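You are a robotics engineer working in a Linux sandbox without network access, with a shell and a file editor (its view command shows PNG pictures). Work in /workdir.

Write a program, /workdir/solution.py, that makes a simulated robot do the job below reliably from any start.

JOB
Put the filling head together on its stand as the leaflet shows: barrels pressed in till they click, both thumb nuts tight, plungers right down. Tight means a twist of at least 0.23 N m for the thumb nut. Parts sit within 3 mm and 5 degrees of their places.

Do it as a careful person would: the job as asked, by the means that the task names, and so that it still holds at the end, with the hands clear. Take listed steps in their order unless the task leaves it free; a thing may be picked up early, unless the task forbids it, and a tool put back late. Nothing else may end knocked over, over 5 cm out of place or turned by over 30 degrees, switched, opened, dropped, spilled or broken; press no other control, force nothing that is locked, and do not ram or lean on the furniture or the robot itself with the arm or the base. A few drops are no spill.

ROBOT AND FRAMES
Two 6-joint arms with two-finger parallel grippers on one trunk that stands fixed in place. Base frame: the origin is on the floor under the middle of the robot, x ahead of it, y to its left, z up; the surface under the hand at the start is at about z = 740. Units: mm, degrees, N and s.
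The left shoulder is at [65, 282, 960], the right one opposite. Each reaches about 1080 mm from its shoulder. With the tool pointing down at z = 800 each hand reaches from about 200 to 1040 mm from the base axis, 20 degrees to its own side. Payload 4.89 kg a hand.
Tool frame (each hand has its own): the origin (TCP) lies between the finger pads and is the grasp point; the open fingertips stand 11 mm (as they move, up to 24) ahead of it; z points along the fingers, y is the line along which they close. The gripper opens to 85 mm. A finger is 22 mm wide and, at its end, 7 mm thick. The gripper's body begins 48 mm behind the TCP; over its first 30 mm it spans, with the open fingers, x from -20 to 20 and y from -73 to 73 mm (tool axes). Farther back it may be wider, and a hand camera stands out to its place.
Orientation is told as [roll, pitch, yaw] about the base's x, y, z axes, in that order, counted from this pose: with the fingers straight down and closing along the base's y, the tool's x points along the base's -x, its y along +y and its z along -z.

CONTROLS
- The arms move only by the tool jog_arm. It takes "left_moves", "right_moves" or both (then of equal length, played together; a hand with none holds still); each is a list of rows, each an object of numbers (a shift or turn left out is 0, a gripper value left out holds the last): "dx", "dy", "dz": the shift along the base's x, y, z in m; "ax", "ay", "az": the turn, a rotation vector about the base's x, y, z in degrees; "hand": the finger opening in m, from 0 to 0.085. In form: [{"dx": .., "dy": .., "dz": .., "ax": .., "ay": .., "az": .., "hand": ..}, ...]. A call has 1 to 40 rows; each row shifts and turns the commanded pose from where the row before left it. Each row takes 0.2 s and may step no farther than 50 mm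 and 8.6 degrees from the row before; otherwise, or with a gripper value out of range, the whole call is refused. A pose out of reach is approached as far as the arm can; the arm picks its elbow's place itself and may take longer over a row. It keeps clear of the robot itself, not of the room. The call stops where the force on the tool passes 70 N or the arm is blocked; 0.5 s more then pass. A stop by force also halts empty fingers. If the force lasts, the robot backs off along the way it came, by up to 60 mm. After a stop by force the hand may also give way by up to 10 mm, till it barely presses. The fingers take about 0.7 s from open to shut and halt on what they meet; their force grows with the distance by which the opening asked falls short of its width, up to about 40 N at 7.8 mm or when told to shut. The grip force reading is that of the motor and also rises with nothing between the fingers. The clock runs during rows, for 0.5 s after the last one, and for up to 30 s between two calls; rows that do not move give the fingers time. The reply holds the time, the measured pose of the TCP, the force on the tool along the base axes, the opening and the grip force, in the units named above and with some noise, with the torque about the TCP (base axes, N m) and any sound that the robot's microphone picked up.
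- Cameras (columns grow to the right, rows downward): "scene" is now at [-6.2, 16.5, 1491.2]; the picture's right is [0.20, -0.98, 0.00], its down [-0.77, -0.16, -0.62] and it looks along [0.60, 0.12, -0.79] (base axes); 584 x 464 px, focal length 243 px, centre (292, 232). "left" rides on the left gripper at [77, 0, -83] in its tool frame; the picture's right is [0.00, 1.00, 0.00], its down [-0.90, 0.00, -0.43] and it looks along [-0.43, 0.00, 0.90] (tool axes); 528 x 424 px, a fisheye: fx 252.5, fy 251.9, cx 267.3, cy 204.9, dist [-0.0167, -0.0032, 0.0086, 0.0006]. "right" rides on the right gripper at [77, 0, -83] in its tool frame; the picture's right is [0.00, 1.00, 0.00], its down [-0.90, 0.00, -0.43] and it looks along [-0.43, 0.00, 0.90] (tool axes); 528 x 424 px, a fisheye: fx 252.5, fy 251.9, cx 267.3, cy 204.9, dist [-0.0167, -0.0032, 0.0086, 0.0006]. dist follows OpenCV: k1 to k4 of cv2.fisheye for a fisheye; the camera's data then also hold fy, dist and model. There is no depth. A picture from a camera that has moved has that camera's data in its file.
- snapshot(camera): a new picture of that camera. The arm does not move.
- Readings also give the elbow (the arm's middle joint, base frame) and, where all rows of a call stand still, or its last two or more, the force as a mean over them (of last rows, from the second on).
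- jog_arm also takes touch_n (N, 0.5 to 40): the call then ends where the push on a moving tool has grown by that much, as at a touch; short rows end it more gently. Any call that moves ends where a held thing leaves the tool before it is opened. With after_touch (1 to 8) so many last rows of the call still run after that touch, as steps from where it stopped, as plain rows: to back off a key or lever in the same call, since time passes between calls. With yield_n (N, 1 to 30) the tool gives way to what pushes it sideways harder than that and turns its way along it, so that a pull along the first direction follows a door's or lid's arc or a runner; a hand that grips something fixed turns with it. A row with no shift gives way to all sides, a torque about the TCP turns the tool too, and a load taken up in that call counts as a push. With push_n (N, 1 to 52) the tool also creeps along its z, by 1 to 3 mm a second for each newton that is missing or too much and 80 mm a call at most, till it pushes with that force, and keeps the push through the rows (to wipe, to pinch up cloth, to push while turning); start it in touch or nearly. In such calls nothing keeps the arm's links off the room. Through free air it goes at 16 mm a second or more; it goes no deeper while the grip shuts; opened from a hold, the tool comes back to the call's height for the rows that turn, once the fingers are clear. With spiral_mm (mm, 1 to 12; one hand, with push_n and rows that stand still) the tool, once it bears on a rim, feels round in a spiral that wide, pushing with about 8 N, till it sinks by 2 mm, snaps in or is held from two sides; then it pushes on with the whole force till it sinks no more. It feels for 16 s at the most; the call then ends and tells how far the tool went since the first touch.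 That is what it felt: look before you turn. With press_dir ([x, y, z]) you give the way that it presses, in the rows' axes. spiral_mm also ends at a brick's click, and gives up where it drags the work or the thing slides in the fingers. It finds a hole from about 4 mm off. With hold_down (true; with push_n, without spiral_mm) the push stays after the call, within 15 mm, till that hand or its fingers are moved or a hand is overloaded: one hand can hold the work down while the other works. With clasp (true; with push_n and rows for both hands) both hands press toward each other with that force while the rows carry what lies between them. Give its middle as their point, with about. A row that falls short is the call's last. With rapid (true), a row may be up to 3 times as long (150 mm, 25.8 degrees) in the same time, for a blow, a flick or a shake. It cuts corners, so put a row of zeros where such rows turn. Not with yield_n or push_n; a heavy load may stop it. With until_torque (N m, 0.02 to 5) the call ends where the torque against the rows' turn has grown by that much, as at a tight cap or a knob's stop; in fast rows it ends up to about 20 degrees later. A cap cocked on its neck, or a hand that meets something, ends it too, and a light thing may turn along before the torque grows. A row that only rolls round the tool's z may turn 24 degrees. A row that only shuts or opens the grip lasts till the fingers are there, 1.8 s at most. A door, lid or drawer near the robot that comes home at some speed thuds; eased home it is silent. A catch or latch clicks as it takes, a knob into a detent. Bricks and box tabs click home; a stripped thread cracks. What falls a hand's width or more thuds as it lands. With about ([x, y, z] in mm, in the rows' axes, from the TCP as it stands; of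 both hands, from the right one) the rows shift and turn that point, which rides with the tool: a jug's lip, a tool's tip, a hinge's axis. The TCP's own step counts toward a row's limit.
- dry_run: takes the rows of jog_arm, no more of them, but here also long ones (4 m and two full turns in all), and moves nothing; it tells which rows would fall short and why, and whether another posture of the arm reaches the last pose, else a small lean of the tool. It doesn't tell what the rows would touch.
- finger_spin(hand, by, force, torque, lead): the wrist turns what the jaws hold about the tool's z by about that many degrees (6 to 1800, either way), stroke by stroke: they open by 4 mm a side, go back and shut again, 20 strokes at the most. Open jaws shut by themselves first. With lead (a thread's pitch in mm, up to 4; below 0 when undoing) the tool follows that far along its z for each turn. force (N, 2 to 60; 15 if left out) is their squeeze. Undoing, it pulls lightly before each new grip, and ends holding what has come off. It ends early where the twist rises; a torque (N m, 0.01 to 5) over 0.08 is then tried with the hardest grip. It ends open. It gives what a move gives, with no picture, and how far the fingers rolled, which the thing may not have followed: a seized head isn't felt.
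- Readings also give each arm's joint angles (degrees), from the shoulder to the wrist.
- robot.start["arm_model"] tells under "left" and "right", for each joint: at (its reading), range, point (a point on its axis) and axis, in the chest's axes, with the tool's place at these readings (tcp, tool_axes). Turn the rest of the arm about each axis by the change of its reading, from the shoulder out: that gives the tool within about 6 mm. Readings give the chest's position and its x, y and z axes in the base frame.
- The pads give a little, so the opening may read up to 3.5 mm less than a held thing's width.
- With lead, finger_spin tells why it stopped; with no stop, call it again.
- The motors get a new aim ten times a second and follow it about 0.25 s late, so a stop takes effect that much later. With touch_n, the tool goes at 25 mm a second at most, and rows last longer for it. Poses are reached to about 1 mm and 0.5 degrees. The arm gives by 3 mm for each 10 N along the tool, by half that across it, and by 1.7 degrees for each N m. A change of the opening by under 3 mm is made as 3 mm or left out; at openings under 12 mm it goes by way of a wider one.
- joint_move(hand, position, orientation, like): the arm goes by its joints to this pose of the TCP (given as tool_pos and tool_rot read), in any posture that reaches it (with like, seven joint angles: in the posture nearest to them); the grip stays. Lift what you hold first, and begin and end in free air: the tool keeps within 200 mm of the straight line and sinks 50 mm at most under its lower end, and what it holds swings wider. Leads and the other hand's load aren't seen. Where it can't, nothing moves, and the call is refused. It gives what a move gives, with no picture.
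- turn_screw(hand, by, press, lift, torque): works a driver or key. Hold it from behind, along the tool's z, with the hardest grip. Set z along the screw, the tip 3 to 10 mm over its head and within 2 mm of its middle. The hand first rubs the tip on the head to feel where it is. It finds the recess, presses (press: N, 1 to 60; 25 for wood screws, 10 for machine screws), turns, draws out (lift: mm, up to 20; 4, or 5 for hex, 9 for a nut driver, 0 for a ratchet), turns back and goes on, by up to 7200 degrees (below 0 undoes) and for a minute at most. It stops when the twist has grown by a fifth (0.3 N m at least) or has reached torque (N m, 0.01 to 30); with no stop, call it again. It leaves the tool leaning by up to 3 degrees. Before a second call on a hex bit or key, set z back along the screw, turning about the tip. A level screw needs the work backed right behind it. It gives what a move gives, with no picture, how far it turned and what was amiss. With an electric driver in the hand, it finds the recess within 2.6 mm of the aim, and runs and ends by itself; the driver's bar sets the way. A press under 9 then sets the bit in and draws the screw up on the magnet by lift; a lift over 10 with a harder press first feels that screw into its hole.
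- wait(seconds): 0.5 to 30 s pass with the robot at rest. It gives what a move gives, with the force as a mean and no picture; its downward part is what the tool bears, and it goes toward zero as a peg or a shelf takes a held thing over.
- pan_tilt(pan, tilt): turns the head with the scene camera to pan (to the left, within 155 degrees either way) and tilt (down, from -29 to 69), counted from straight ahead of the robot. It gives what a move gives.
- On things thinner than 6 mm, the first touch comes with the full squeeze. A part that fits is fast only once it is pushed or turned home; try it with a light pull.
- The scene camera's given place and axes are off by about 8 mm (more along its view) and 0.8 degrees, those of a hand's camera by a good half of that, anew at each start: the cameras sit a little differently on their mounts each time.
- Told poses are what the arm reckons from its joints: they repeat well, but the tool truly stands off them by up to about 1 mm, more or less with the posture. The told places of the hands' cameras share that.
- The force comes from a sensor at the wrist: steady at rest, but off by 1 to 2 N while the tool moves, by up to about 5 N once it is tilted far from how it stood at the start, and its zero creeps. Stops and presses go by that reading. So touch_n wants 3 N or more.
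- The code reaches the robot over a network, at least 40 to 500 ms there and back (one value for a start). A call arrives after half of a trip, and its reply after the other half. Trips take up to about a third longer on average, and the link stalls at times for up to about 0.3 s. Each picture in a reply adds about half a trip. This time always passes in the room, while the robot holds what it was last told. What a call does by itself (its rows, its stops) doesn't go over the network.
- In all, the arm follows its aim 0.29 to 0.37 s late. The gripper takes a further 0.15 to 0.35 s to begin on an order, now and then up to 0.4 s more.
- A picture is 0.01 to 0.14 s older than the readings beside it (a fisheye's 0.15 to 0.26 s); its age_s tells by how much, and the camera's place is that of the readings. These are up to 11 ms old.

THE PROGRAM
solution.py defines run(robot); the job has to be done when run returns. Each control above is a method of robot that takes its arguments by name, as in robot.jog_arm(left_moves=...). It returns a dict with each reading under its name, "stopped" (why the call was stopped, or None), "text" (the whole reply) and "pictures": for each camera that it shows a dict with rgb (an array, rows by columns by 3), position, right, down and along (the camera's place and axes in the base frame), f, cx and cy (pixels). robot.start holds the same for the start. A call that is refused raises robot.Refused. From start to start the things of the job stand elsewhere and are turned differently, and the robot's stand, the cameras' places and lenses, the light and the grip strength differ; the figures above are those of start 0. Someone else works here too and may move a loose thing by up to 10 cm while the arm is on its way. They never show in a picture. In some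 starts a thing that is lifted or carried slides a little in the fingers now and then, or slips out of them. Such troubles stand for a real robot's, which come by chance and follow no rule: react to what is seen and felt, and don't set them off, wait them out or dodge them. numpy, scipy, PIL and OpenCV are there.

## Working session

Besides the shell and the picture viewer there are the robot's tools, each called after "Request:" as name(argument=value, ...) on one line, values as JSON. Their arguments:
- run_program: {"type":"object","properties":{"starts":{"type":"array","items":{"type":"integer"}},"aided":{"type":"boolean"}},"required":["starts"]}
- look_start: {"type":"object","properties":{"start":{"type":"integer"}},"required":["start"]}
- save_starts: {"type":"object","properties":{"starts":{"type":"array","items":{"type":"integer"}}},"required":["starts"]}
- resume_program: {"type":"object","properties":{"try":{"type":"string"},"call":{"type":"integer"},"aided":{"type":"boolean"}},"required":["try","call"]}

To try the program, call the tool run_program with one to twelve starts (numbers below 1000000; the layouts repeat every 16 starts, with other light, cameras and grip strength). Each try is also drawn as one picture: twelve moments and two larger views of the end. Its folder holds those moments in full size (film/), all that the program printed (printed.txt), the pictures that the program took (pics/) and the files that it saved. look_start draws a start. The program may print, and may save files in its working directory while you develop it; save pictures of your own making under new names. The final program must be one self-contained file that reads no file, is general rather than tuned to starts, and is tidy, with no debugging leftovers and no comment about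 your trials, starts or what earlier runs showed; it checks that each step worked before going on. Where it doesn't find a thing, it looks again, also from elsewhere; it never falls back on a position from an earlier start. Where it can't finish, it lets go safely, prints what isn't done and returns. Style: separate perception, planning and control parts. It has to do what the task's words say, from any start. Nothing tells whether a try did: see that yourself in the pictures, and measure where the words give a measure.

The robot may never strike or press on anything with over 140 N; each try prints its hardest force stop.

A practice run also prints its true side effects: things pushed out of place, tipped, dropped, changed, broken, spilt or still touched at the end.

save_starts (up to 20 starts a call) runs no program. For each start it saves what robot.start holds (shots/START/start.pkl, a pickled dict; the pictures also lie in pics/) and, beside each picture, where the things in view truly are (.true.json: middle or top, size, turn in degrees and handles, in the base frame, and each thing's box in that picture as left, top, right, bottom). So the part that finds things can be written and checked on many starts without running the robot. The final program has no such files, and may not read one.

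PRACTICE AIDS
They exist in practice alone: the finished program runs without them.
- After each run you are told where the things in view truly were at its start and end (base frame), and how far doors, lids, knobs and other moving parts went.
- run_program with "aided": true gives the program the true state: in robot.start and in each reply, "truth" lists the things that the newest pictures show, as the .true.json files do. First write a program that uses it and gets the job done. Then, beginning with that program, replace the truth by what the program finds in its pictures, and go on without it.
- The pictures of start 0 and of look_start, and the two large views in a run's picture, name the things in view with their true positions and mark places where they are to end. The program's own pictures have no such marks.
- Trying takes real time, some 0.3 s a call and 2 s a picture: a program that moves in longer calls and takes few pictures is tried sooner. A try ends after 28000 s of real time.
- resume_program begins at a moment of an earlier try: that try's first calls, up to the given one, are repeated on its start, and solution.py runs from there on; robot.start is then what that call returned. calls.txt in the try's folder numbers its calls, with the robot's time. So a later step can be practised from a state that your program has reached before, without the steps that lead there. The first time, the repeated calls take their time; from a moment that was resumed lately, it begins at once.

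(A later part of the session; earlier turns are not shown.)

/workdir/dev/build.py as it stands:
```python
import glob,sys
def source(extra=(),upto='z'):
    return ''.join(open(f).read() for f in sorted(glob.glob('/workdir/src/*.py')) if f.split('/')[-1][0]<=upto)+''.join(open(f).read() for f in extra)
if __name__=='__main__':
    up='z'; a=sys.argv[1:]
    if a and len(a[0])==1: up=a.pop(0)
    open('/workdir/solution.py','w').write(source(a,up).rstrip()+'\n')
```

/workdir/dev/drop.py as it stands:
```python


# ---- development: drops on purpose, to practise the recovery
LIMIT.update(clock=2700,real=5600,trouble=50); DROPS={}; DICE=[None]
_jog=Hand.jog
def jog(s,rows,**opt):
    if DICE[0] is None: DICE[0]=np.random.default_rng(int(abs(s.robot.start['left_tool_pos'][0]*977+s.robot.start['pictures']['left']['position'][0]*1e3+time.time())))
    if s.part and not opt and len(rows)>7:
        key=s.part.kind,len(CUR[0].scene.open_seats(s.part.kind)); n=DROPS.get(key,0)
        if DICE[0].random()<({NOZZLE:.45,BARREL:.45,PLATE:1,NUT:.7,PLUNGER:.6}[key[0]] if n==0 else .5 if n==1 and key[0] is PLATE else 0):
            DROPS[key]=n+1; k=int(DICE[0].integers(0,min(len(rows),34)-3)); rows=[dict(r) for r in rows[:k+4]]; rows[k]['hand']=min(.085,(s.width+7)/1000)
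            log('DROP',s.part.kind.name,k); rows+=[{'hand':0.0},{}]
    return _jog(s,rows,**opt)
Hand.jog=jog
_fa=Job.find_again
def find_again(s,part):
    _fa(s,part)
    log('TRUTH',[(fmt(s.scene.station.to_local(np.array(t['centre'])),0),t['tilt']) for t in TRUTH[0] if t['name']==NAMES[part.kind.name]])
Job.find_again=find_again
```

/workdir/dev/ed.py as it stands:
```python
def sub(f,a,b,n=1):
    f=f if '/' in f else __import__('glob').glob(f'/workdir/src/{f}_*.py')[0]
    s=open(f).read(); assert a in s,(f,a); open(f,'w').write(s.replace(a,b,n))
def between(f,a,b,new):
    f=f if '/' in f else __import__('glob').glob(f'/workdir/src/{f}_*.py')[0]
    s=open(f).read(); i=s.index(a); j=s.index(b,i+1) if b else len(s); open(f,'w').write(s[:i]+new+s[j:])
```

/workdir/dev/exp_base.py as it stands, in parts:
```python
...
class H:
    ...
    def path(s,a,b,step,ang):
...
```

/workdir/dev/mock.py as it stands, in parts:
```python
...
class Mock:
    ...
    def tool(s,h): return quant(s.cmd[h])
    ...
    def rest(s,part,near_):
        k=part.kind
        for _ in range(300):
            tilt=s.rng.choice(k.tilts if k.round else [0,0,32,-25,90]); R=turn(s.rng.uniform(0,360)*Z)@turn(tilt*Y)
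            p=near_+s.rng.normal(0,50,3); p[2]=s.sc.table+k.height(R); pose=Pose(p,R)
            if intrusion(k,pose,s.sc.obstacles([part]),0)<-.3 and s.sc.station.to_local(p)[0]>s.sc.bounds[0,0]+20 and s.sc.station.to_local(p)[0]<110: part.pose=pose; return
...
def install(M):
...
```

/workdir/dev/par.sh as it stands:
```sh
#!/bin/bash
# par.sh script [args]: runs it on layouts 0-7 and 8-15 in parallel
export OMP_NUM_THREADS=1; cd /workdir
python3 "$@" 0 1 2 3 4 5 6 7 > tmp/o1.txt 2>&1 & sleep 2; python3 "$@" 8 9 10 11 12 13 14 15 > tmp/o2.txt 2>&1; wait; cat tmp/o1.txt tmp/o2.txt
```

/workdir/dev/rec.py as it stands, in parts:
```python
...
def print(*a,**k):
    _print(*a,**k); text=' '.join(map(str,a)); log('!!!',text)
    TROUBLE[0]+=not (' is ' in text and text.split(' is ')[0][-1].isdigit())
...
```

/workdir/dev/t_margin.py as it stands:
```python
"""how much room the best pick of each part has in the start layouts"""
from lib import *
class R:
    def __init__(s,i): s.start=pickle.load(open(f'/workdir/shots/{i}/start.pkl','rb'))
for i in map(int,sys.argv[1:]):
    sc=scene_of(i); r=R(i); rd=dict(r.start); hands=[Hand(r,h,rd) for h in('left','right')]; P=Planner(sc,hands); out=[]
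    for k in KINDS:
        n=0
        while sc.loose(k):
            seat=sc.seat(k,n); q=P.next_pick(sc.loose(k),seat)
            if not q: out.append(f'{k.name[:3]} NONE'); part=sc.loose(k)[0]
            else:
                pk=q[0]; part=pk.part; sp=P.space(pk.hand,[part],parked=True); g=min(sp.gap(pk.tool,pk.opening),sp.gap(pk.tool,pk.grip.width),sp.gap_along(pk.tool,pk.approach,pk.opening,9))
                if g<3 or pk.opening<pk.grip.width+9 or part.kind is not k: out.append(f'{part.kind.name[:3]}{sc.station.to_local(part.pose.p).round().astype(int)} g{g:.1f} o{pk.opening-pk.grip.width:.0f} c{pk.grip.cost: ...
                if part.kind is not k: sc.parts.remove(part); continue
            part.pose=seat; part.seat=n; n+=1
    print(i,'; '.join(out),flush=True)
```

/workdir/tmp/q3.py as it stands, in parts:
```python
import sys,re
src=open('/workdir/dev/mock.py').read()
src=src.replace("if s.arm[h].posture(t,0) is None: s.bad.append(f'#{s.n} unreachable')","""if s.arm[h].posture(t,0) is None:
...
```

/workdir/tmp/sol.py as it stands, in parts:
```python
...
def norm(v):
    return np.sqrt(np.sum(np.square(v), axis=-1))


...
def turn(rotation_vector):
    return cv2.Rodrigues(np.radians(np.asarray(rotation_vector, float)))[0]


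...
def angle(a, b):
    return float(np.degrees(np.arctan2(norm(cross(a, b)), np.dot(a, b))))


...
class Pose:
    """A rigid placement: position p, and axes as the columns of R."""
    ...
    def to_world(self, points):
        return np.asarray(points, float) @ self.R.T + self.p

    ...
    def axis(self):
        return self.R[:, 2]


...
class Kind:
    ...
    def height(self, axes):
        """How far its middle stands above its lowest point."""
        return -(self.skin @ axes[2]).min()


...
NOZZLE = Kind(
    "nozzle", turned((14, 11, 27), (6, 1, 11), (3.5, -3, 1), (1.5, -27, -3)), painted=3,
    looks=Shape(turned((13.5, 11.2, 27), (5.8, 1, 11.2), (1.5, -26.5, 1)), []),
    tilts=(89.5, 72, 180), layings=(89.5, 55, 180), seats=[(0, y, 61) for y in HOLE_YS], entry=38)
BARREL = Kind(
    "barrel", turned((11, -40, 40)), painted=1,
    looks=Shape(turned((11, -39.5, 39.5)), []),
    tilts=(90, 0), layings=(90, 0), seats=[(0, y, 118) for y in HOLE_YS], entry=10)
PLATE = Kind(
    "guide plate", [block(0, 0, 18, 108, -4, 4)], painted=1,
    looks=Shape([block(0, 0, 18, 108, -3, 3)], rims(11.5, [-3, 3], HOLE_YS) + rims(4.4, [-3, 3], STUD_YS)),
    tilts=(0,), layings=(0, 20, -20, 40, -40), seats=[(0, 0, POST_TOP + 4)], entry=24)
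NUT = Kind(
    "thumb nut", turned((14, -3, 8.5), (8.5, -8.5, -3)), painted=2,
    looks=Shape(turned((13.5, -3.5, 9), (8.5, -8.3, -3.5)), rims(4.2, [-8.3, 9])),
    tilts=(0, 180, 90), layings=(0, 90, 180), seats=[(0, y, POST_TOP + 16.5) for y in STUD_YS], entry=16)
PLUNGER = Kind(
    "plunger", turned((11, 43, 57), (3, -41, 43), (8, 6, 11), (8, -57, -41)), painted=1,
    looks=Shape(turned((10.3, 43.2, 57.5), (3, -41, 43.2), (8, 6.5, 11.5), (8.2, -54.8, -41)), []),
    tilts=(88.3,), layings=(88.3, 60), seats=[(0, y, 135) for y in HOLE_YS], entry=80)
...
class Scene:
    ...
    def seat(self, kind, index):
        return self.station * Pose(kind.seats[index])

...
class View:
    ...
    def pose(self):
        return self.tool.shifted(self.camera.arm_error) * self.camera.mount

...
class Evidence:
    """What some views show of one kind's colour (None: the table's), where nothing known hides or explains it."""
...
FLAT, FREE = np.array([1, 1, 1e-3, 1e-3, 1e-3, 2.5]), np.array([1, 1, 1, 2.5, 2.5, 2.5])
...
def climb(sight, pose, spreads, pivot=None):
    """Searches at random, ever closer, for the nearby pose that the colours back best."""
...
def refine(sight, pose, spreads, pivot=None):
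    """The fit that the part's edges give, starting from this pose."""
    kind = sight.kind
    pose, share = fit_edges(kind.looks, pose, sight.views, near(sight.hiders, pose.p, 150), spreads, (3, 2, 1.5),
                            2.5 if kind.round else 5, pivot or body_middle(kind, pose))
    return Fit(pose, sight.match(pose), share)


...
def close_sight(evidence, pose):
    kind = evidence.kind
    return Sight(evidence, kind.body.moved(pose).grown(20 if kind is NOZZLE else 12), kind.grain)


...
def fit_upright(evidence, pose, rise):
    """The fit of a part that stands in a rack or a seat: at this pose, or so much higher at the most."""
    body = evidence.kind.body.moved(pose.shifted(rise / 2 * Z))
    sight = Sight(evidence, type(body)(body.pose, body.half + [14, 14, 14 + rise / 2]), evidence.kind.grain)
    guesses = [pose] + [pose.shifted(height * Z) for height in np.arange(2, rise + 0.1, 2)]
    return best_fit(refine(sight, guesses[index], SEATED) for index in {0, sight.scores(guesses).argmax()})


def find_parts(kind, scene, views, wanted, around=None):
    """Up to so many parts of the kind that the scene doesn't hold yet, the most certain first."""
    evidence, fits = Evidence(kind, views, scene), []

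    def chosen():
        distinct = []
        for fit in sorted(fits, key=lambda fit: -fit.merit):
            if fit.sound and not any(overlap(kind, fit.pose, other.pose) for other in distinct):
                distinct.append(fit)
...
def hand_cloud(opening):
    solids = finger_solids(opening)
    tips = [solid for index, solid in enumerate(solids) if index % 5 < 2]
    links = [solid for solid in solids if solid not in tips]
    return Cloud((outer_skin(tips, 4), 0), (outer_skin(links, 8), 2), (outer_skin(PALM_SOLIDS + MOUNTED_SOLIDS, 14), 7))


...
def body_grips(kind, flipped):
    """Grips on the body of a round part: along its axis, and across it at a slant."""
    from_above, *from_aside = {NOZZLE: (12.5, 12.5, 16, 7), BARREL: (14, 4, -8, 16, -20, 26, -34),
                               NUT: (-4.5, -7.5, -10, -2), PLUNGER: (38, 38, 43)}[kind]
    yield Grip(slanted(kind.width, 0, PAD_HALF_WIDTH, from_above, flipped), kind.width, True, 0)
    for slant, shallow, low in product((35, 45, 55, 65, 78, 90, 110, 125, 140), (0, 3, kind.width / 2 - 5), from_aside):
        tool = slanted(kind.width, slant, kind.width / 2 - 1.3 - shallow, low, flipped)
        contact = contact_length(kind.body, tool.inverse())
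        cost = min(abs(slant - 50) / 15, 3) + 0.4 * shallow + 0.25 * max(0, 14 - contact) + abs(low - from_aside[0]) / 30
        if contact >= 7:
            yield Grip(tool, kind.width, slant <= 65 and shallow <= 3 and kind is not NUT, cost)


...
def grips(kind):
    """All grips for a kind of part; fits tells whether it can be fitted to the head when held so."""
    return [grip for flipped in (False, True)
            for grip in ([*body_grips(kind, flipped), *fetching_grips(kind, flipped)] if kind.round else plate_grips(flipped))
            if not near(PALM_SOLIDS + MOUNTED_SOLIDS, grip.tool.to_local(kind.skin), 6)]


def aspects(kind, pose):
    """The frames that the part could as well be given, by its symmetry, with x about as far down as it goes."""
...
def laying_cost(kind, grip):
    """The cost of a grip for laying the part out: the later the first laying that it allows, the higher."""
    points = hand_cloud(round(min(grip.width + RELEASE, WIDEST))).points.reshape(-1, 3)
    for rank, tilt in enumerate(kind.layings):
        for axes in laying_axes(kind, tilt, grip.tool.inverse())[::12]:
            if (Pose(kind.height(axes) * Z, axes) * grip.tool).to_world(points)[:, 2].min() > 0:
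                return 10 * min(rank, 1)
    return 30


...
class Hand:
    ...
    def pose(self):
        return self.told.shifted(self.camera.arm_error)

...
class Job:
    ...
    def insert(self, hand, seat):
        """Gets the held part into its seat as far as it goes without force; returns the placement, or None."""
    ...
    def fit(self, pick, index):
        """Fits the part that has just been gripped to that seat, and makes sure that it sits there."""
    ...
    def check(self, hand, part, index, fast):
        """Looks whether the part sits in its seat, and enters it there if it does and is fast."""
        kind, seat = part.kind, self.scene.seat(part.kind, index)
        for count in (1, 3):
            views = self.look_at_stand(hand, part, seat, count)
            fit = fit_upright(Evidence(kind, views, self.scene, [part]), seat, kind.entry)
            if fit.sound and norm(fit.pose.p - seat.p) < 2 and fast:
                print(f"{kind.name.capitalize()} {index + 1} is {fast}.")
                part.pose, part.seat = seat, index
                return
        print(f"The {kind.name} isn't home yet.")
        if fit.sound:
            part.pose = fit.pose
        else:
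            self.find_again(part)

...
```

```bash
cd /workdir && PYTHONPATH=dev python3 - <<'E'
from ed import *
sub('e','''def find_parts(kind, scene''','''def fit_seated(evidence, seat):
    """The fit of a part that was put into this seat: upright, unless it clearly shows to be jammed aslant."""
    upright = fit_upright(evidence, seat, evidence.kind.entry)
    sight = close_sight(evidence, upright.pose)
    aslant = refine(sight, climb(sight, upright.pose, np.array([1.5, 1.5, 1.5, 6, 6, 0])), 2 * FREE)
    return aslant if aslant.merit > upright.merit + 0.18 else upright


def find_parts(kind, scene''')
sub('o','''            fit = fit_upright(Evidence(kind, views, self.scene, [part]), seat, kind.entry)
            if fit.sound and norm(fit.pose.p - seat.p) < 2 and fast:''','''            fit = fit_seated(Evidence(kind, views, self.scene, [part]), seat)
            if fast and fit.sound and norm(fit.pose.p - seat.p) < 2.5 and angle(fit.pose.axis, Z) < 5:''')
E
grep -n "fit_upright" dev/*.py | cut -c1-200; cat dev/mock.py
```

```text
dev/mk_cases.py:10:        if l.split(' ')[0] in('fit_again','fit_held','fit_upright','find_parts','calibrate'):
dev/mock.py:112:    sol.fit_again=lambda p,v,sc:nearest(p.kind,p.pose,8); sol.fit_held=lambda p,t,v,sc:(M.two.append(len(v)),nearest(p.kind,p.pose,14))[1]; sol.fit_upright=lambda k,pose,rise:nearest(k
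dev/rec.py:50:spy('fit_upright',lambda r,e,pose,rise:f'{len(e.layers)}v '+showfit(r,e.kind,pose))
dev/t_seat.py:5:    r=Run(name); log=[l for l in open(f'/workdir/runs/{name}/log.txt') if l.startswith('fit_upright')]
dev/t_seat.py:6:    for (n,what,note),line in zip([x for x in r.notes if x[1]=='fit_upright'],log):
dev/t_seat.py:12:        ev=Evidence(kind,views,sc,[part]); t=time.process_time(); f=fit_upright(ev,seat,kind.entry)
"""kinematic mock: python3 dev/mock.py MODE layouts...   MODE: plain | trouble[seed] ; env V=1 verbose"""
from lib import *
import traceback,io,contextlib
VERB=os.environ.get('V')
class Refused(Exception): pass
def quant(p): return Pose(np.round(p.p),turn(np.round(rotvec(p.R@TOOL_DOWN.T)*2)/2)@TOOL_DOWN)
class Mock:
    Refused=Refused
    def __init__(s,i,seed):
        s.start=pickle.load(open(f'/workdir/shots/{i}/start.pkl','rb')); s.sc=scene_of(i); s.rng=np.random.default_rng(seed or 0); s.trouble=seed is not None
        s.cmd={h:tool_of(s.start,h) for h in('left','right')}; s.w={h:85. for h in s.cmd}; s.held={h:None for h in s.cmd}
        s.arm={h:ArmModel(s.start['arm_model'][h],s.start['chest position']) for h in s.cmd}
        s.t=0; s.n=0; s.snaps=0; s.bad=[]; s.ev=[]; s.cpu=time.process_time(); s.spun={}
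    def tool(s,h): return quant(s.cmd[h])
    def reply(s,stopped=None,text=''):
        r=dict(stopped=stopped,text=text,clock=s.t)
        for h in s.cmd:
            t=s.tool(h); r[h+'_tool_pos']=t.p; r[h+'_tool_rot']=Rotation.from_matrix(t.R@TOOL_DOWN.T).as_euler('xyz',degrees=True); r[h+'_width']=s.w[h]
        return r
    def tick(s,dt):
        s.n+=1; s.t+=dt+min(30,time.process_time()-s.cpu)
    def snapshot(s,camera):
        s.tick(.5); s.snaps+=1; s.cpu=time.process_time(); return dict(pictures={camera:{'x':1}})
    def seatz(s,part):
        for k,q in enumerate(part.kind.seats):
            l=s.sc.seat(part.kind,k).to_local(part.pose.p)
            if np.hypot(*l[:2])<2.2 and abs(part.pose.axis[2])>.995 and l[2]<part.kind.entry+3 and l[2]>-8: return k,l[2]
    def rest(s,part,near_):
        k=part.kind
        for _ in range(300):
            tilt=s.rng.choice(k.tilts if k.round else [0,0,32,-25,90]); R=turn(s.rng.uniform(0,360)*Z)@turn(tilt*Y)
            p=near_+s.rng.normal(0,50,3); p[2]=s.sc.table+k.height(R); pose=Pose(p,R)
            if intrusion(k,pose,s.sc.obstacles([part]),0)<-.3 and s.sc.station.to_local(p)[0]>s.sc.bounds[0,0]+20 and s.sc.station.to_local(p)[0]<110: part.pose=pose; return
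    def jog_arm(s,left_moves=None,right_moves=None,touch_n=None):
        h='left' if left_moves else 'right'; rows=left_moves or right_moves; o='right' if left_moves else 'left'
        assert 1<=len(rows)<=40; s.tick(.9); stopped=None; text=''
        for r in rows:
            d=np.array([r.get(k,0) for k in('dx','dy','dz')])*1000; a=np.array([r.get(k,0) for k in('ax','ay','az')])
            assert norm(d)<=50 and norm(a)<=8.6 and 0<=r.get('hand',0)<=.085,r
        hold=s.held[h]
        if s.trouble and not hold and not touch_n and len(rows)>8 and s.rng.random()<.04:
            loose=[p for p in s.sc.parts if p.seat is None and p.pose.p[2]<s.sc.table+20 and p.kind.round and not any(x and x[0] is p for x in s.held.values())]
            if loose: p=min(loose,key=lambda p:KINDS.index(p.kind)+s.rng.random()); s.rest(p,p.pose.p); s.ev.append('move '+p.kind.name[:4])
        if touch_n==18:
            p=min(s.sc.parts,key=lambda p:norm(p.pose.to_world(p.kind.skin)-s.tool(h).to_world([0,0,24])).min()); d=np.sum([[r.get(k,0) for k in('dx','dy')]+[0] for r in rows],axis=0)*1000
            p.pose=p.pose.shifted(.6*d); s.cmd[h]=s.cmd[h].shifted(d+3*Z); s.ev.append('drag'); return s.reply()
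        others=placed(finger_solids(round(s.w[o]))+PALM_SOLIDS+MOUNTED_SOLIDS,s.tool(o))+limb_solids(s.arm[o],s.tool(o))
        for r in rows:
            d=np.array([r.get(k,0) for k in('dx','dy','dz')])*1000; a=np.array([r.get(k,0) for k in('ax','ay','az')]); s.t+=.2; hold=s.held[h]
            if 'hand' in r:
                s.t+=1; w=r['hand']*1000; t=s.tool(h)
                if w<s.w[h]:
                    s.w[h]=w
                    for p in s.sc.parts:
                        q=t.to_local(p.pose.to_world(np.vstack([x.skin(1.5) for x in p.kind.solids]))); tip=fingertip(p.kind.width)
                        q=q[(np.abs(q[:,0])<11)&(q[:,2]<tip+1)&(q[:,2]>tip-37)&(np.abs(q[:,1])<44)]
                        if len(q) and q[:,1].min()<0<q[:,1].max() and np.ptp(q[:,1])>w:
                            s.w[h]=np.ptp(q[:,1]); p.pose=p.pose.shifted(-t.R[:,1]*(q[:,1].max()+q[:,1].min())/2); s.held[h]=(p,t.inverse()*p.pose); p.seat=None
                else:
                    s.w[h]=w
                    if hold: s.held[h]=None; s.settle(hold[0])
                continue
            if not norm(d) and not norm(a): continue
            old=s.cmd[h]; s.cmd[h]=Pose(old.p+d,turn(a)@old.R); t=s.tool(h)
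            if s.arm[h].posture(t,0) is None: s.bad.append(f'#{s.n} unreachable')
            sp=Space(s.arm[h],s.sc.solids([hold and hold[0]])+others,s.sc.table-3)
            g=sp.body_gap(hand_cloud(round(s.w[h])),t,3); hit=g<-2.2 or (t.to_world(hand_cloud(round(s.w[h])).points)[...,2].min()<s.sc.table-1)
            if not touch_n and sp.gap(t,s.w[h],None,3,slack=0)<-3: hit=True
            if hold:
                p=hold[0]; was=p.pose; p.pose=t*hold[1]; z=s.seatz(p)
                if z:
                    if z[1]<(4.5 if p.kind is NUT else -.5): hit=True; text='heard: snap' if p.kind is BARREL else ''
                elif d[2]<0 or not touch_n: hit|=intrusion(p.kind,p.pose,near(s.sc.solids([p])+others,p.pose.p,130),s.sc.table)>(.5 if touch_n else 1.5)
                if s.trouble and not touch_n and s.rng.random()<.012:
                    if s.rng.random()<.5: s.held[h]=(p,t.inverse()*p.pose.shifted(-3*(Z-t.R[:,1]*t.R[2,1]))); s.ev.append('slide '+p.kind.name[:4])
                    else: s.held[h]=None; s.w[h]=0; s.rest(p,p.pose.p); s.ev.append(f'drop {p.kind.name[:4]}{angle(p.pose.axis,Z):.0f}'); stopped='the held thing left the tool'; break
            if hit:
                if touch_n:
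                    s.cmd[h]=old; stopped='touch'
                    if hold: p.pose=was
                    else: s.bad.append(f'#{s.n} touch {g:.1f}')
                    break
                s.bad.append(f'#{s.n} HIT {g:.1f}')
        if VERB=='2': print(f'  #{s.n} t{s.t:.0f} {h[0]} {len(rows)} {touch_n}',s.sc.station.to_local(s.tool(h).p).round(),s.w[h],stopped)
        s.cpu=time.process_time(); return s.reply(stopped,text)
    def settle(s,p):
        z=s.seatz(p)
        if z and z[1]<14: p.pose=s.sc.seat(p.kind,z[0]); p.seat=z[0]; return
        k=p.kind; a=angle(p.pose.axis,Z); drop=p.pose.p[2]-k.height(p.pose.R)-s.sc.table
        if drop>6: s.bad.append(f'#{s.n} released {drop:.0f} high')
        tilt=min(k.tilts+((180,) if k.reversible else ()),key=lambda t:abs(t-a)) if k is not NOZZLE else 89.5
        R=swing(p.pose.axis,turn(bearing(p.pose.axis)*Z)@turn(tilt*Y)@Z)@p.pose.R; p.pose=Pose([*p.pose.p[:2],s.sc.table+k.height(R)],R)
    def finger_spin(s,hand,by,lead,torque):
        s.tick(125); p=s.held[hand][0]; s.held[hand]=None; s.cmd[hand]=s.cmd[hand].shifted(-5*Z); s.w[hand]=41; s.settle(p); s.cpu=time.process_time()
        return s.reply('rose to the torque asked for')
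class FakeView:
    def __init__(s,camera,pic,tool,*a): s.pose=tool*camera.mount
def install(M):
    sol.View=FakeView; sol.Evidence=lambda k,*a:k; sol.align_to_stand=lambda v,*a:v
    sol.find_station_roughly=lambda v:(M.sc.station.shifted([4,-3,0]),1.); sol.calibrate=lambda v,r:(M.sc.station,.9)
    def surround(sc,v): sc.bounds=M.sc.bounds; sc.surroundings=M.sc.surroundings
    def clutter(sc,v): sc.clutter=M.sc.clutter
    sol.find_surroundings=surround; sol.find_clutter=clutter
    noisy=lambda pose,k=.25:pose.shifted(M.rng.normal(0,k,3)*[1,1,.3])
    sol.find_parts=lambda k,sc,v,n,around=None:[Part(k,noisy(p.pose)) for p in M.sc.parts if p.kind is k and all(norm(q.pose.p-p.pose.p)>4 for q in sc.parts if q.kind is k)][:n]
    def nearest(k,pose,far):
        p=min([p for p in M.sc.parts if p.kind is k],key=lambda p:norm(p.pose.p-pose.p)); R=p.pose.R
        if k.round: R=swing(pose.axis,p.pose.axis*(np.sign(p.pose.axis@pose.axis) if k.reversible else 1))@pose.R
        else: R=min([R@turn(a) for a in(0*X,180*X,180*Y,180*Z)],key=lambda R:norm(rotvec(R@pose.R.T)))
        ok=norm(p.pose.p-pose.p)<far and norm(rotvec(R@pose.R.T))<20
        return Fit(noisy(Pose(p.pose.p,R)),.8*ok,.6*ok)
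    sol.fit_again=lambda p,v,sc:nearest(p.kind,p.pose,8); sol.fit_held=lambda p,t,v,sc:(M.two.append(len(v)),nearest(p.kind,p.pose,14))[1]; sol.fit_upright=lambda k,pose,rise:nearest(k,pose,rise)
    M.two=[]
_np=Planner.next_pick
def np_(s,parts,seat):
    t=time.process_time(); r=_np(s,parts,seat); t=time.process_time()-t; SLOW.append(t)
    if VERB: print(r and f"=== {r[0].part.kind.name} {r[0].hand.side} direct={r[1]} at{s.scene.station.to_local(r[0].part.pose.p).round()} tilt{angle(r[0].part.pose.axis,Z):.0f} slant{angle(r[0].grip.tool.axis,-Z):.0f} w{r[0].grip.width:.0f} cost{r[0].grip.cost:.1f} open{r[0].opening:.0f} lean{angle(r[0].tool.axis,-Z):.0f} {t:.1f}s")
    LAY.append(bool(r and not r[1])); return r
Planner.next_pick=np_
mode=sys.argv[1]
for i in map(int,sys.argv[2:]):
    M=Mock(i,None if mode=='plain' else int(mode[7:] or 0)*16+i); install(M); SLOW=[]; LAY=[]; out=io.StringIO(); t=time.time()
    with contextlib.redirect_stdout(sys.stdout if VERB else out):
        try: run(M)
        except Exception: print(traceback.format_exc()[-900:])
    ok=all(p.seat is not None for p in M.sc.parts); L=[l for l in out.getvalue().splitlines() if not(' is ' in l and l[0].isupper() and l.split(' is ')[0][-1].isdigit()) and 'put together' not in l and 'slipped' not in l and "where it was" not in l]
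    print(f"{i}: {'ok' if ok else 'FAIL'} t{M.t:.0f} calls{M.n} snaps{M.snaps} lay{sum(LAY)} single{M.two.count(1)}/{len(M.two)} slowest{max(SLOW,default=0):.0f} real{time.time()-t:.0f}",M.ev or '',M.bad[:6] or '',' | '.join(f'{L.count(l)}x {l}' for l in dict.fromkeys(L))[:900],flush=True)
```

```bash
cd /workdir && sed -i 's/sol.fit_upright=lambda k,pose,rise:nearest(k,pose,rise)/sol.fit_seated=lambda k,pose:nearest(k,pose,k.entry)/' dev/mock.py && sed -i "s/^spy('fit_upright',lambda r,e,pose,rise:/spy('fit_seated',lambda r,e,pose:/" dev/rec.py && sed -i "s/'fit_upright','find_parts'/'fit_upright','fit_seated','find_parts'/" dev/mk_cases.py && sed -i 's/{NOZZLE:.45,BARREL:.45,PLATE:1,NUT:.7,PLUNGER:.6}/{NOZZLE:.25,BARREL:.25,PLATE:.9,NUT:.6,PLUNGER:.5}/; s/else .5 if n==1/else .3 if n==1/; s/clock=2700,real=5600/clock=3000,real=6000/' dev/drop.py && (time timeout 570 dev/par.sh dev/mock.py trouble5) 2>&1 | cut -c1-400
```

```text
0: ok t1054 calls265 snaps86 lay2 single0/12 slowest2 real43 ['move nozz', 'drop nozz180', 'slide barr', 'slide barr']  
1: ok t1209 calls316 snaps106 lay5 single0/12 slowest2 real57 ['move nozz', 'slide nozz', 'move barr', 'drop thum90', 'drop thum0', 'drop plun88', 'slide plun', 'slide plun']  
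2: ok t963 calls237 snaps78 lay1 single0/12 slowest3 real35 ['slide barr', 'slide barr']  
3: ok t1355 calls368 snaps122 lay7 single0/12 slowest2 real60 ['slide nozz', 'move nozz', 'drop barr0', 'drop barr0', 'move barr', 'move thum', 'drop guid90', 'drop plun88', 'move plun'] ['#155 HIT -4.2', '#155 HIT -4.2'] 
4: ok t2255 calls665 snaps232 lay20 single0/12 slowest3 real132 ['slide nozz', 'move nozz', 'move nozz', 'drop guid90', 'move thum', 'drop thum180', 'move thum', 'drop thum180', 'move thum', 'slide thum', 'move thum', 'move thum', 'drop thum0', 'move thum', 'drop plun88', 'move plun'] ['#167 touch -3.6'] 
5: ok t1169 calls297 snaps98 lay5 single0/12 slowest2 real71 ['drop plun88', 'drop plun88']  1x Mishap: the right arm has no clear way.
6: ok t1066 calls273 snaps94 lay3 single0/12 slowest3 real58 ['slide guid', 'drop guid32', 'move thum', 'move thum', 'move thum', 'slide plun']  
7: ok t2106 calls632 snaps220 lay16 single0/12 slowest3 real101 ['move nozz', 'drop nozz180', 'slide nozz', 'drop nozz180', 'slide barr', 'slide barr', 'drop thum180', 'drop thum180', 'move thum', 'move thum', 'slide thum', 'drop thum0']  1x Mishap: the left arm has no clear way.
8: ok t947 calls241 snaps82 lay1 single0/12 slowest2 real33 ['move barr', 'move barr']  
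9: ok t1063 calls266 snaps86 lay2 single0/12 slowest2 real46 ['move nozz', 'slide nozz', 'move nozz', 'slide nozz', 'drop thum0', 'slide thum', 'slide plun']  
10: ok t1365 calls366 snaps118 lay5 single0/12 slowest2 real61 ['move nozz', 'move nozz', 'drop nozz72', 'move nozz', 'slide nozz', 'drop barr90', 'move barr', 'slide barr', 'move thum', 'drop thum90', 'slide thum', 'drop plun88', 'slide plun']  
11: ok t1021 calls262 snaps90 lay3 single0/12 slowest1 real33 ['slide nozz', 'move barr', 'drop thum90', 'move thum', 'slide thum']  
12: ok t1725 calls501 snaps172 lay6 single1/12 slowest3 real93 ['move nozz', 'drop nozz180', 'move barr', 'slide nozz', 'slide thum', 'drop plun88', 'drop plun88', 'slide plun', 'move plun', 'drop plun88', 'drop plun88', 'slide plun', 'move plun', 'drop plun88', 'drop plun88', 'drop plun88', 'move plun', 'move plun']  
13: ok t1001 calls247 snaps80 lay2 single1/12 slowest3 real52 ['move nozz', 'slide nozz', 'slide nozz']  
14: ok t1112 calls292 snaps97 lay3 single0/12 slowest2 real51 ['drop nozz72', 'drop barr0', 'drop guid25', 'move thum', 'slide guid', 'slide thum']  
15: ok t1082 calls273 snaps90 lay2 single0/12 slowest2 real49 ['move barr', 'slide barr', 'drop barr0']  

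real	9m18.003s
user	16m9.955s
sys	0m0.627s
```

```bash
cd /workdir && export OMP_NUM_THREADS=1; (V=1 python3 dev/mock.py trouble5 7 > tmp/o1.txt 2>&1 & sleep 2; V=1 python3 dev/mock.py trouble5 4 > tmp/o2.txt 2>&1; wait); awk '/Guide plate 1/{f=1} f' tmp/o1.txt | cut -c1-160 | head -50;  awk '/Barrel 3/{f=1} f' tmp/o2.txt | cut -c1-160 | head -50
```

```text
Guide plate 1 is pressed down to its stop.
=== thumb nut right direct=True at[-127. -299.    8.] tilt0 slant0 w28 cost0.0 open44 lean0 0.7s
Mishap: the thumb nut slipped out of the right hand.
=== thumb nut right direct=True at[-103. -155.    9.] tilt0 slant0 w28 cost0.0 open44 lean0 0.4s
Mishap: the thumb nut slipped out of the right hand.
=== thumb nut right direct=False at[-76. -61.   9.] tilt180 slant180 w28 cost6.5 open44 lean0 1.0s
=== thumb nut right direct=False at[-240.  -50.    8.] tilt180 slant180 w28 cost5.0 open44 lean0 0.3s
=== thumb nut right direct=False at[-240.  -50.    8.] tilt180 slant180 w28 cost6.5 open44 lean0 0.4s
=== thumb nut right direct=False at[-227.  -30.   14.] tilt90 slant55 w28 cost1.0 open44 lean35 0.6s
=== thumb nut right direct=True at[-240.   -0.    8.] tilt0 slant0 w28 cost0.0 open44 lean0 0.8s
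Thumb nut 1 is tightened to 0.4 N m.
=== plunger right direct=False at[  10. -171.   63.] tilt0 slant35 w22 cost1.2 open38 lean35 0.5s
=== thumb nut right direct=False at[ -37. -165.    8.] tilt180 slant180 w28 cost5.0 open44 lean0 0.2s
=== thumb nut right direct=False at[-240. -100.    9.] tilt180 slant180 w28 cost5.0 open44 lean0 0.1s
=== thumb nut right direct=False at[-240. -100.    9.] tilt180 slant180 w28 cost6.5 open44 lean0 0.2s
=== thumb nut right direct=False at[-240. -100.    8.] tilt180 slant180 w28 cost6.5 open44 lean0 0.2s
=== thumb nut right direct=False at[-240. -100.    9.] tilt180 slant180 w28 cost6.5 open44 lean0 0.2s
=== thumb nut right direct=False at[-214.  -53.    8.] tilt180 slant180 w28 cost5.0 open44 lean0 0.2s
=== thumb nut right direct=False at[-240.  -50.    8.] tilt180 slant180 w28 cost5.0 open44 lean0 0.2s
=== thumb nut right direct=False at[-239.  -50.    9.] tilt180 slant180 w28 cost6.5 open44 lean0 0.2s
Mishap: the thumb nut slipped out of the right hand.
=== thumb nut left direct=True at[-352.  -98.    9.] tilt0 slant0 w28 cost0.0 open44 lean0 0.4s
Mishap: the left arm has no clear way.
=== thumb nut left direct=True at[-351.  -98.    8.] tilt0 slant0 w28 cost0.0 open44 lean0 0.5s
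Thumb nut 2 is tightened to 0.4 N m.
=== plunger right direct=True at[-205. -249.   10.] tilt88 slant55 w22 cost0.3 open38 lean33 0.2s
Plunger 1 is pressed down to its stop.
=== plunger right direct=True at[  10. -260.   62.] tilt0 slant0 w22 cost0.0 open38 lean0 0.9s
Plunger 2 is pressed down to its stop.
=== plunger right direct=True at[  10. -215.   63.] tilt0 slant0 w22 cost0.0 open38 lean0 0.4s
Plunger 3 is pressed down to its stop.
The filling head is put together.
7: ok t2117 calls632 snaps220 lay16 single0/12 slowest3 real113 ['move nozz', 'drop nozz180', 'slide nozz', 'drop nozz180', 'slide barr', 'slide barr', 'drop th
Barrel 3 is pressed in till it clicked.
=== guide plate right direct=True at[-120.    0.   20.] tilt179 slant0 w36 cost0.0 open52 lean1 1.1s
Mishap: the guide plate slipped out of the right hand.
=== guide plate right direct=False at[94. 35. 18.] tilt90 slant84 w12 cost4.8 open28 lean6 0.7s
=== guide plate left direct=True at[-240.  400.    4.] tilt0 slant0 w36 cost2.5 open52 lean0 0.0s
Guide plate 1 is pressed down to its stop.
=== thumb nut right direct=True at[ -63. -210.    9.] tilt0 slant0 w28 cost0.0 open44 lean0 0.4s
Mishap: the thumb nut slipped out of the right hand.
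=== thumb nut right direct=False at[-63. -95.   9.] tilt0 slant35 w28 cost1.6 open44 lean35 0.4s
The thumb nut isn't where it was; looking for it.
=== thumb nut right direct=False at[-147. -127.    8.] tilt180 slant180 w28 cost5.0 open44 lean0 0.2s
=== thumb nut right direct=False at[-205. -150.    8.] tilt180 slant180 w28 cost5.0 open44 lean0 0.3s
=== thumb nut right direct=False at[ -68. -320.    9.] tilt180 slant180 w28 cost5.0 open44 lean0 0.3s
=== thumb nut right direct=False at[-205. -350.    9.] tilt180 slant180 w28 cost5.0 open44 lean0 0.4s
Mishap: the thumb nut slipped out of the right hand.
=== thumb nut right direct=False at[-195. -408.    9.] tilt180 slant180 w28 cost5.0 open44 lean0 0.4s
=== thumb nut right direct=False at[-205. -400.    8.] tilt180 slant180 w28 cost5.0 open44 lean0 0.4s
=== thumb nut right direct=False at[-211. -167.    9.] tilt180 slant180 w28 cost5.0 open44 lean0 0.4s
The thumb nut isn't where it was; looking for it.
=== thumb nut right direct=False at[-196. -189.   14.] tilt90 slant55 w28 cost1.0 open44 lean35 0.4s
=== thumb nut right direct=True at[-205. -200.    9.] tilt0 slant0 w28 cost0.0 open44 lean0 0.6s
Thumb nut 1 is tightened to 0.4 N m.
=== thumb nut right direct=False at[-235. -538.    8.] tilt180 slant180 w28 cost5.0 open44 lean0 0.1s
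=== thumb nut right direct=False at[-241. -400.    8.] tilt180 slant180 w28 cost5.0 open44 lean0 0.1s
=== thumb nut right direct=False at[-240. -401.    8.] tilt180 slant180 w28 cost6.5 open44 lean0 0.1s
=== thumb nut right direct=False at[-240. -400.    8.] tilt180 slant180 w28 cost6.5 open44 lean0 0.1s
=== thumb nut right direct=False at[-240. -400.    8.] tilt180 slant180 w28 cost6.5 open44 lean0 0.1s
=== thumb nut right direct=False at[-240. -400.    8.] tilt180 slant180 w28 cost6.5 open44 lean0 0.2s
=== thumb nut right direct=False at[-240. -400.    9.] tilt180 slant180 w28 cost6.5 open44 lean0 0.1s
Mishap: the thumb nut slipped out of the right hand.
=== thumb nut right direct=True at[-227. -383.    8.] tilt0 slant0 w28 cost0.0 open44 lean0 0.4s
Thumb nut 2 is tightened to 0.4 N m.
=== plunger right direct=True at[  10. -259.   62.] tilt0 slant0 w22 cost0.0 open38 lean0 0.6s
Plunger 1 is pressed down to its stop.
=== plunger right direct=True at[  11. -215.   63.] tilt0 slant0 w22 cost0.0 open38 lean0 1.0s
Plunger 2 is pressed down to its stop.
=== plunger right direct=True at[   9. -170.   62.] tilt0 slant0 w22 cost0.0 open38 lean0 0.4s
Mishap: the plunger slipped out of the right hand.
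=== plunger right direct=False at[ -67. -162.    9.] tilt88 slant90 w16 cost6.0 open32 lean2 0.4s
=== plunger right direct=True at[-205. -250.    9.] tilt88 slant55 w22 cost0.3 open38 lean33 0.1s
Plunger 3 is pressed down to its stop.
The filling head is put together.
4: ok t2259 calls665 snaps232 lay20 single0/12 slowest4 real137 ['slide nozz', 'move nozz', 'move nozz', 'drop guid90', 'move thum', 'drop thum180', 'move thum'
```

```bash
cd /workdir && cat > tmp/tn.py <<'E'
import sys; sys.path.insert(0,'/workdir/dev')
from lib import *
for k in (NUT,NOZZLE,PLUNGER,BARREL):
  for tilt in k.tilts:
    axes=turn(tilt*Y); pose=Pose(k.height(axes)*Z,axes); res=[]
    for g in grips(k):
        best=None
        for fr,spin in aspects(k,pose):
            t=fr*g.tool
            if t.axis[2]<-0.42:
                z=min(t.to_world(hand_cloud(round(w)).points)[...,2].min() for w in (g.width,g.width+10))
                if z>.8: c=g.cost+spin+max(0,angle(t.axis,-Z)-35)/12; best=min(best or 99,c)
        if best is not None: res.append((round(best+laying_cost(k,g),1),laying_cost(k,g),round(angle(g.tool.axis,-Z)),g.width,g.fits,round(g.cost,1)))
    res=sorted(set(res)); print(k.name,tilt,len(res),[tuple(map(float,r)) for r in res[:4]])
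E
OMP_NUM_THREADS=1 python3 tmp/tn.py
```

```text
thumb nut 0 14 [(0.0, 0.0, 0.0, 28.0, 1.0, 0.0), (1.6, 0.0, 35.0, 28.0, 0.0, 1.6), (1.8, 0.0, 45.0, 28.0, 0.0, 1.0), (2.6, 0.0, 55.0, 28.0, 0.0, 1.0)]
thumb nut 180 2 [(15.0, 10.0, 180.0, 28.0, 0.0, 5.0), (16.5, 10.0, 180.0, 28.0, 0.0, 6.5)]
thumb nut 90 64 [(1.0, 0.0, 55.0, 28.0, 0.0, 1.0), (1.4, 0.0, 55.0, 28.0, 0.0, 1.4), (1.6, 0.0, 65.0, 28.0, 0.0, 1.6), (1.8, 0.0, 45.0, 28.0, 0.0, 1.0)]
nozzle 89.5 74 [(0.3, 0.0, 55.0, 28.0, 1.0, 0.3), (0.5, 0.0, 55.0, 28.0, 1.0, 0.5), (1.2, 0.0, 55.0, 28.0, 1.0, 1.2), (1.2, 0.0, 65.0, 28.0, 1.0, 1.2)]
nozzle 72 66 [(0.3, 0.0, 55.0, 28.0, 1.0, 0.3), (0.5, 0.0, 45.0, 28.0, 1.0, 0.5), (0.5, 0.0, 55.0, 28.0, 1.0, 0.5), (1.0, 0.0, 45.0, 28.0, 1.0, 1.0)]
nozzle 180 7 [(4.8, 0.0, 125.0, 28.0, 0.0, 3.2), (6.6, 0.0, 120.0, 12.0, 0.0, 4.5), (7.0, 0.0, 125.0, 28.0, 0.0, 5.4), (8.1, 0.0, 120.0, 12.0, 0.0, 6.0)]
plunger 88.3 44 [(0.3, 0.0, 55.0, 22.0, 1.0, 0.3), (1.0, 0.0, 65.0, 22.0, 1.0, 1.0), (1.2, 0.0, 65.0, 22.0, 1.0, 1.2), (1.3, 0.0, 45.0, 22.0, 1.0, 0.6)]
barrel 90 131 [(0.3, 0.0, 55.0, 22.0, 1.0, 0.3), (0.7, 0.0, 55.0, 22.0, 1.0, 0.7), (1.0, 0.0, 65.0, 22.0, 1.0, 1.0), (1.1, 0.0, 55.0, 22.0, 1.0, 1.1)]
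barrel 0 97 [(1.0, 0.0, 35.0, 22.0, 1.0, 1.0), (1.2, 0.0, 45.0, 22.0, 1.0, 0.3), (1.4, 0.0, 35.0, 22.0, 1.0, 1.4), (1.6, 0.0, 45.0, 22.0, 1.0, 0.7)]
```

```bash
cd /workdir && PYTHONPATH=dev python3 - <<'E'
from ed import *
sub('m','NUT: (-4.5, -7.5, -10, -2), PLUNGER','NUT: (-4.5, -7.5, -10, -11.5, -2), PLUNGER')
sub('m','        if contact >= 7:','        if contact >= 6:')
sub('m','''    """The cost of a grip for laying the part out: the later the first laying that it allows, the higher."""''','''    """The cost of a grip for laying the part out: none if it allows the best laying, most if only that on its head."""''')
sub('m','return 10 * min(rank, 1)','return 10 * min(rank, 1) + 10 * (tilt == 180)')
E
OMP_NUM_THREADS=1 python3 tmp/tn.py; python3 - <<'E'
s=open('/workdir/dev/mock.py').read()
s=s.replace("install(M); SLOW=[]","install(M); mode.startswith('upset') and upset(M,i); SLOW=[]")
s=s.replace("mode=sys.argv[1]\n","""def upset(M,i):
    M.trouble=False
    for p in M.sc.parts:
        if p.kind in(NUT,PLATE) or M.rng.random()<.35:
            tl=p.kind.tilts; p.kind.tilts=tl[1:] or tl; M.rest(p,M.sc.station.to_world([-60,M.rng.normal(0,120),0])); p.kind.tilts=tl; M.ev.append(f'{p.kind.name[:4]}{angle(p.pose.axis,Z):.0f}')
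mode=sys.argv[1]
""")
s=s.replace("int(mode[7:] or 0)","int(mode.lstrip('troubleups') or 0)")
open('/workdir/dev/mock.py','w').write(s)
E
(time timeout 575 dev/par.sh dev/mock.py upset1) 2>&1 | cut -c1-400
```

```text
thumb nut 0 16 [(0.0, 0.0, 0.0, 28.0, 1.0, 0.0), (1.6, 0.0, 35.0, 28.0, 0.0, 1.6), (1.8, 0.0, 45.0, 28.0, 0.0, 1.0), (2.6, 0.0, 55.0, 28.0, 0.0, 1.0)]
thumb nut 180 5 [(15.4, 10.0, 140.0, 28.0, 0.0, 5.0), (15.9, 10.0, 125.0, 28.0, 0.0, 4.3), (25.0, 20.0, 180.0, 28.0, 0.0, 5.0), (25.4, 20.0, 140.0, 28.0, 0.0, 5.0)]
thumb nut 90 87 [(1.0, 0.0, 55.0, 28.0, 0.0, 1.0), (1.4, 0.0, 55.0, 28.0, 0.0, 1.4), (1.6, 0.0, 65.0, 28.0, 0.0, 1.6), (1.8, 0.0, 45.0, 28.0, 0.0, 1.0)]
nozzle 89.5 76 [(0.3, 0.0, 55.0, 28.0, 1.0, 0.3), (0.5, 0.0, 55.0, 28.0, 1.0, 0.5), (1.2, 0.0, 55.0, 28.0, 1.0, 1.2), (1.2, 0.0, 65.0, 28.0, 1.0, 1.2)]
nozzle 72 67 [(0.3, 0.0, 55.0, 28.0, 1.0, 0.3), (0.5, 0.0, 45.0, 28.0, 1.0, 0.5), (0.5, 0.0, 55.0, 28.0, 1.0, 0.5), (1.0, 0.0, 45.0, 28.0, 1.0, 1.0)]
nozzle 180 9 [(4.8, 0.0, 125.0, 28.0, 0.0, 3.2), (5.5, 0.0, 140.0, 28.0, 0.0, 5.1), (6.6, 0.0, 120.0, 12.0, 0.0, 4.5), (7.0, 0.0, 125.0, 28.0, 0.0, 5.4)]
plunger 88.3 46 [(0.3, 0.0, 55.0, 22.0, 1.0, 0.3), (1.0, 0.0, 65.0, 22.0, 1.0, 1.0), (1.2, 0.0, 65.0, 22.0, 1.0, 1.2), (1.3, 0.0, 45.0, 22.0, 1.0, 0.6)]
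barrel 90 132 [(0.3, 0.0, 55.0, 22.0, 1.0, 0.3), (0.7, 0.0, 55.0, 22.0, 1.0, 0.7), (1.0, 0.0, 65.0, 22.0, 1.0, 1.0), (1.1, 0.0, 55.0, 22.0, 1.0, 1.1)]
barrel 0 99 [(1.0, 0.0, 35.0, 22.0, 1.0, 1.0), (1.2, 0.0, 45.0, 22.0, 1.0, 0.3), (1.4, 0.0, 35.0, 22.0, 1.0, 1.4), (1.6, 0.0, 45.0, 22.0, 1.0, 0.7)]
0: ok t1164 calls308 snaps98 lay6 single0/12 slowest3 real56 ['guid90', 'plun88', 'nozz180', 'nozz72', 'barr0', 'barr0', 'thum180', 'thum180']  
1: ok t1215 calls321 snaps102 lay7 single0/12 slowest3 real56 ['guid90', 'nozz72', 'nozz72', 'barr0', 'thum180', 'thum90']  
2: ok t1158 calls304 snaps98 lay6 single0/12 slowest2 real45 ['guid32', 'barr0', 'barr0', 'thum180', 'thum90']  
3: ok t1213 calls313 snaps98 lay6 single0/12 slowest4 real51 ['guid25', 'plun88', 'plun88', 'nozz72', 'nozz72', 'barr0', 'thum90', 'thum90']  
4: ok t1134 calls294 snaps94 lay5 single0/12 slowest3 real48 ['guid0', 'plun88', 'plun88', 'nozz180', 'nozz72', 'barr0', 'thum90', 'thum180']  
5: ok t1280 calls340 snaps109 lay8 single0/12 slowest2 real60 ['guid32', 'plun88', 'nozz180', 'barr0', 'thum180', 'thum90', 'drag'] ['#240 touch -2.6'] 1x No thumb nut can be gripped as it lies.
6: ok t1103 calls289 snaps94 lay5 single0/12 slowest2 real47 ['guid25', 'plun88', 'nozz72', 'nozz180', 'thum90', 'thum90']  
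7: ok t1123 calls292 snaps94 lay5 single0/12 slowest2 real42 ['guid32', 'barr0', 'thum180', 'thum90']  
8: ok t1124 calls294 snaps94 lay5 single0/12 slowest3 real52 ['guid32', 'plun88', 'barr0', 'barr0', 'thum90', 'thum180']  
9: ok t1179 calls295 snaps94 lay5 single0/12 slowest3 real55 ['guid32', 'plun88', 'plun1', 'thum90', 'thum90']  
10: ok t1212 calls310 snaps98 lay6 single0/12 slowest2 real43 ['guid25', 'plun88', 'plun88', 'nozz72', 'nozz72', 'barr0', 'thum90', 'thum90']  
11: ok t1138 calls294 snaps94 lay5 single0/12 slowest2 real44 ['guid90', 'plun88', 'nozz180', 'barr0', 'thum90', 'thum90']  
12: ok t1217 calls319 snaps102 lay7 single0/12 slowest2 real53 ['guid90', 'nozz180', 'barr0', 'barr0', 'thum90', 'thum90']  
13: ok t1529 calls424 snaps140 lay10 single1/12 slowest3 real82 ['guid32', 'plun88', 'nozz72', 'thum90', 'thum180', 'drag'] ['#160 touch -2.5', '#168 touch -2.5', '#175 touch -2.8'] 3x No guide plate can be gripped as it lies.
14: ok t1242 calls320 snaps101 lay7 single0/12 slowest3 real58 ['guid32', 'nozz180', 'thum90', 'thum90']  
15: ok t1261 calls326 snaps102 lay7 single0/12 slowest2 real52 ['guid90', 'nozz72', 'nozz72', 'barr0', 'thum90', 'thum180']  

real	7m28.298s
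user	14m11.873s
sys	0m0.554s
```

```bash
cd /workdir && python3 dev/build.py dev/rec.py dev/drop.py && python3 -c "import ast;ast.parse(open('solution.py').read())"
```

```text
(no output)
```

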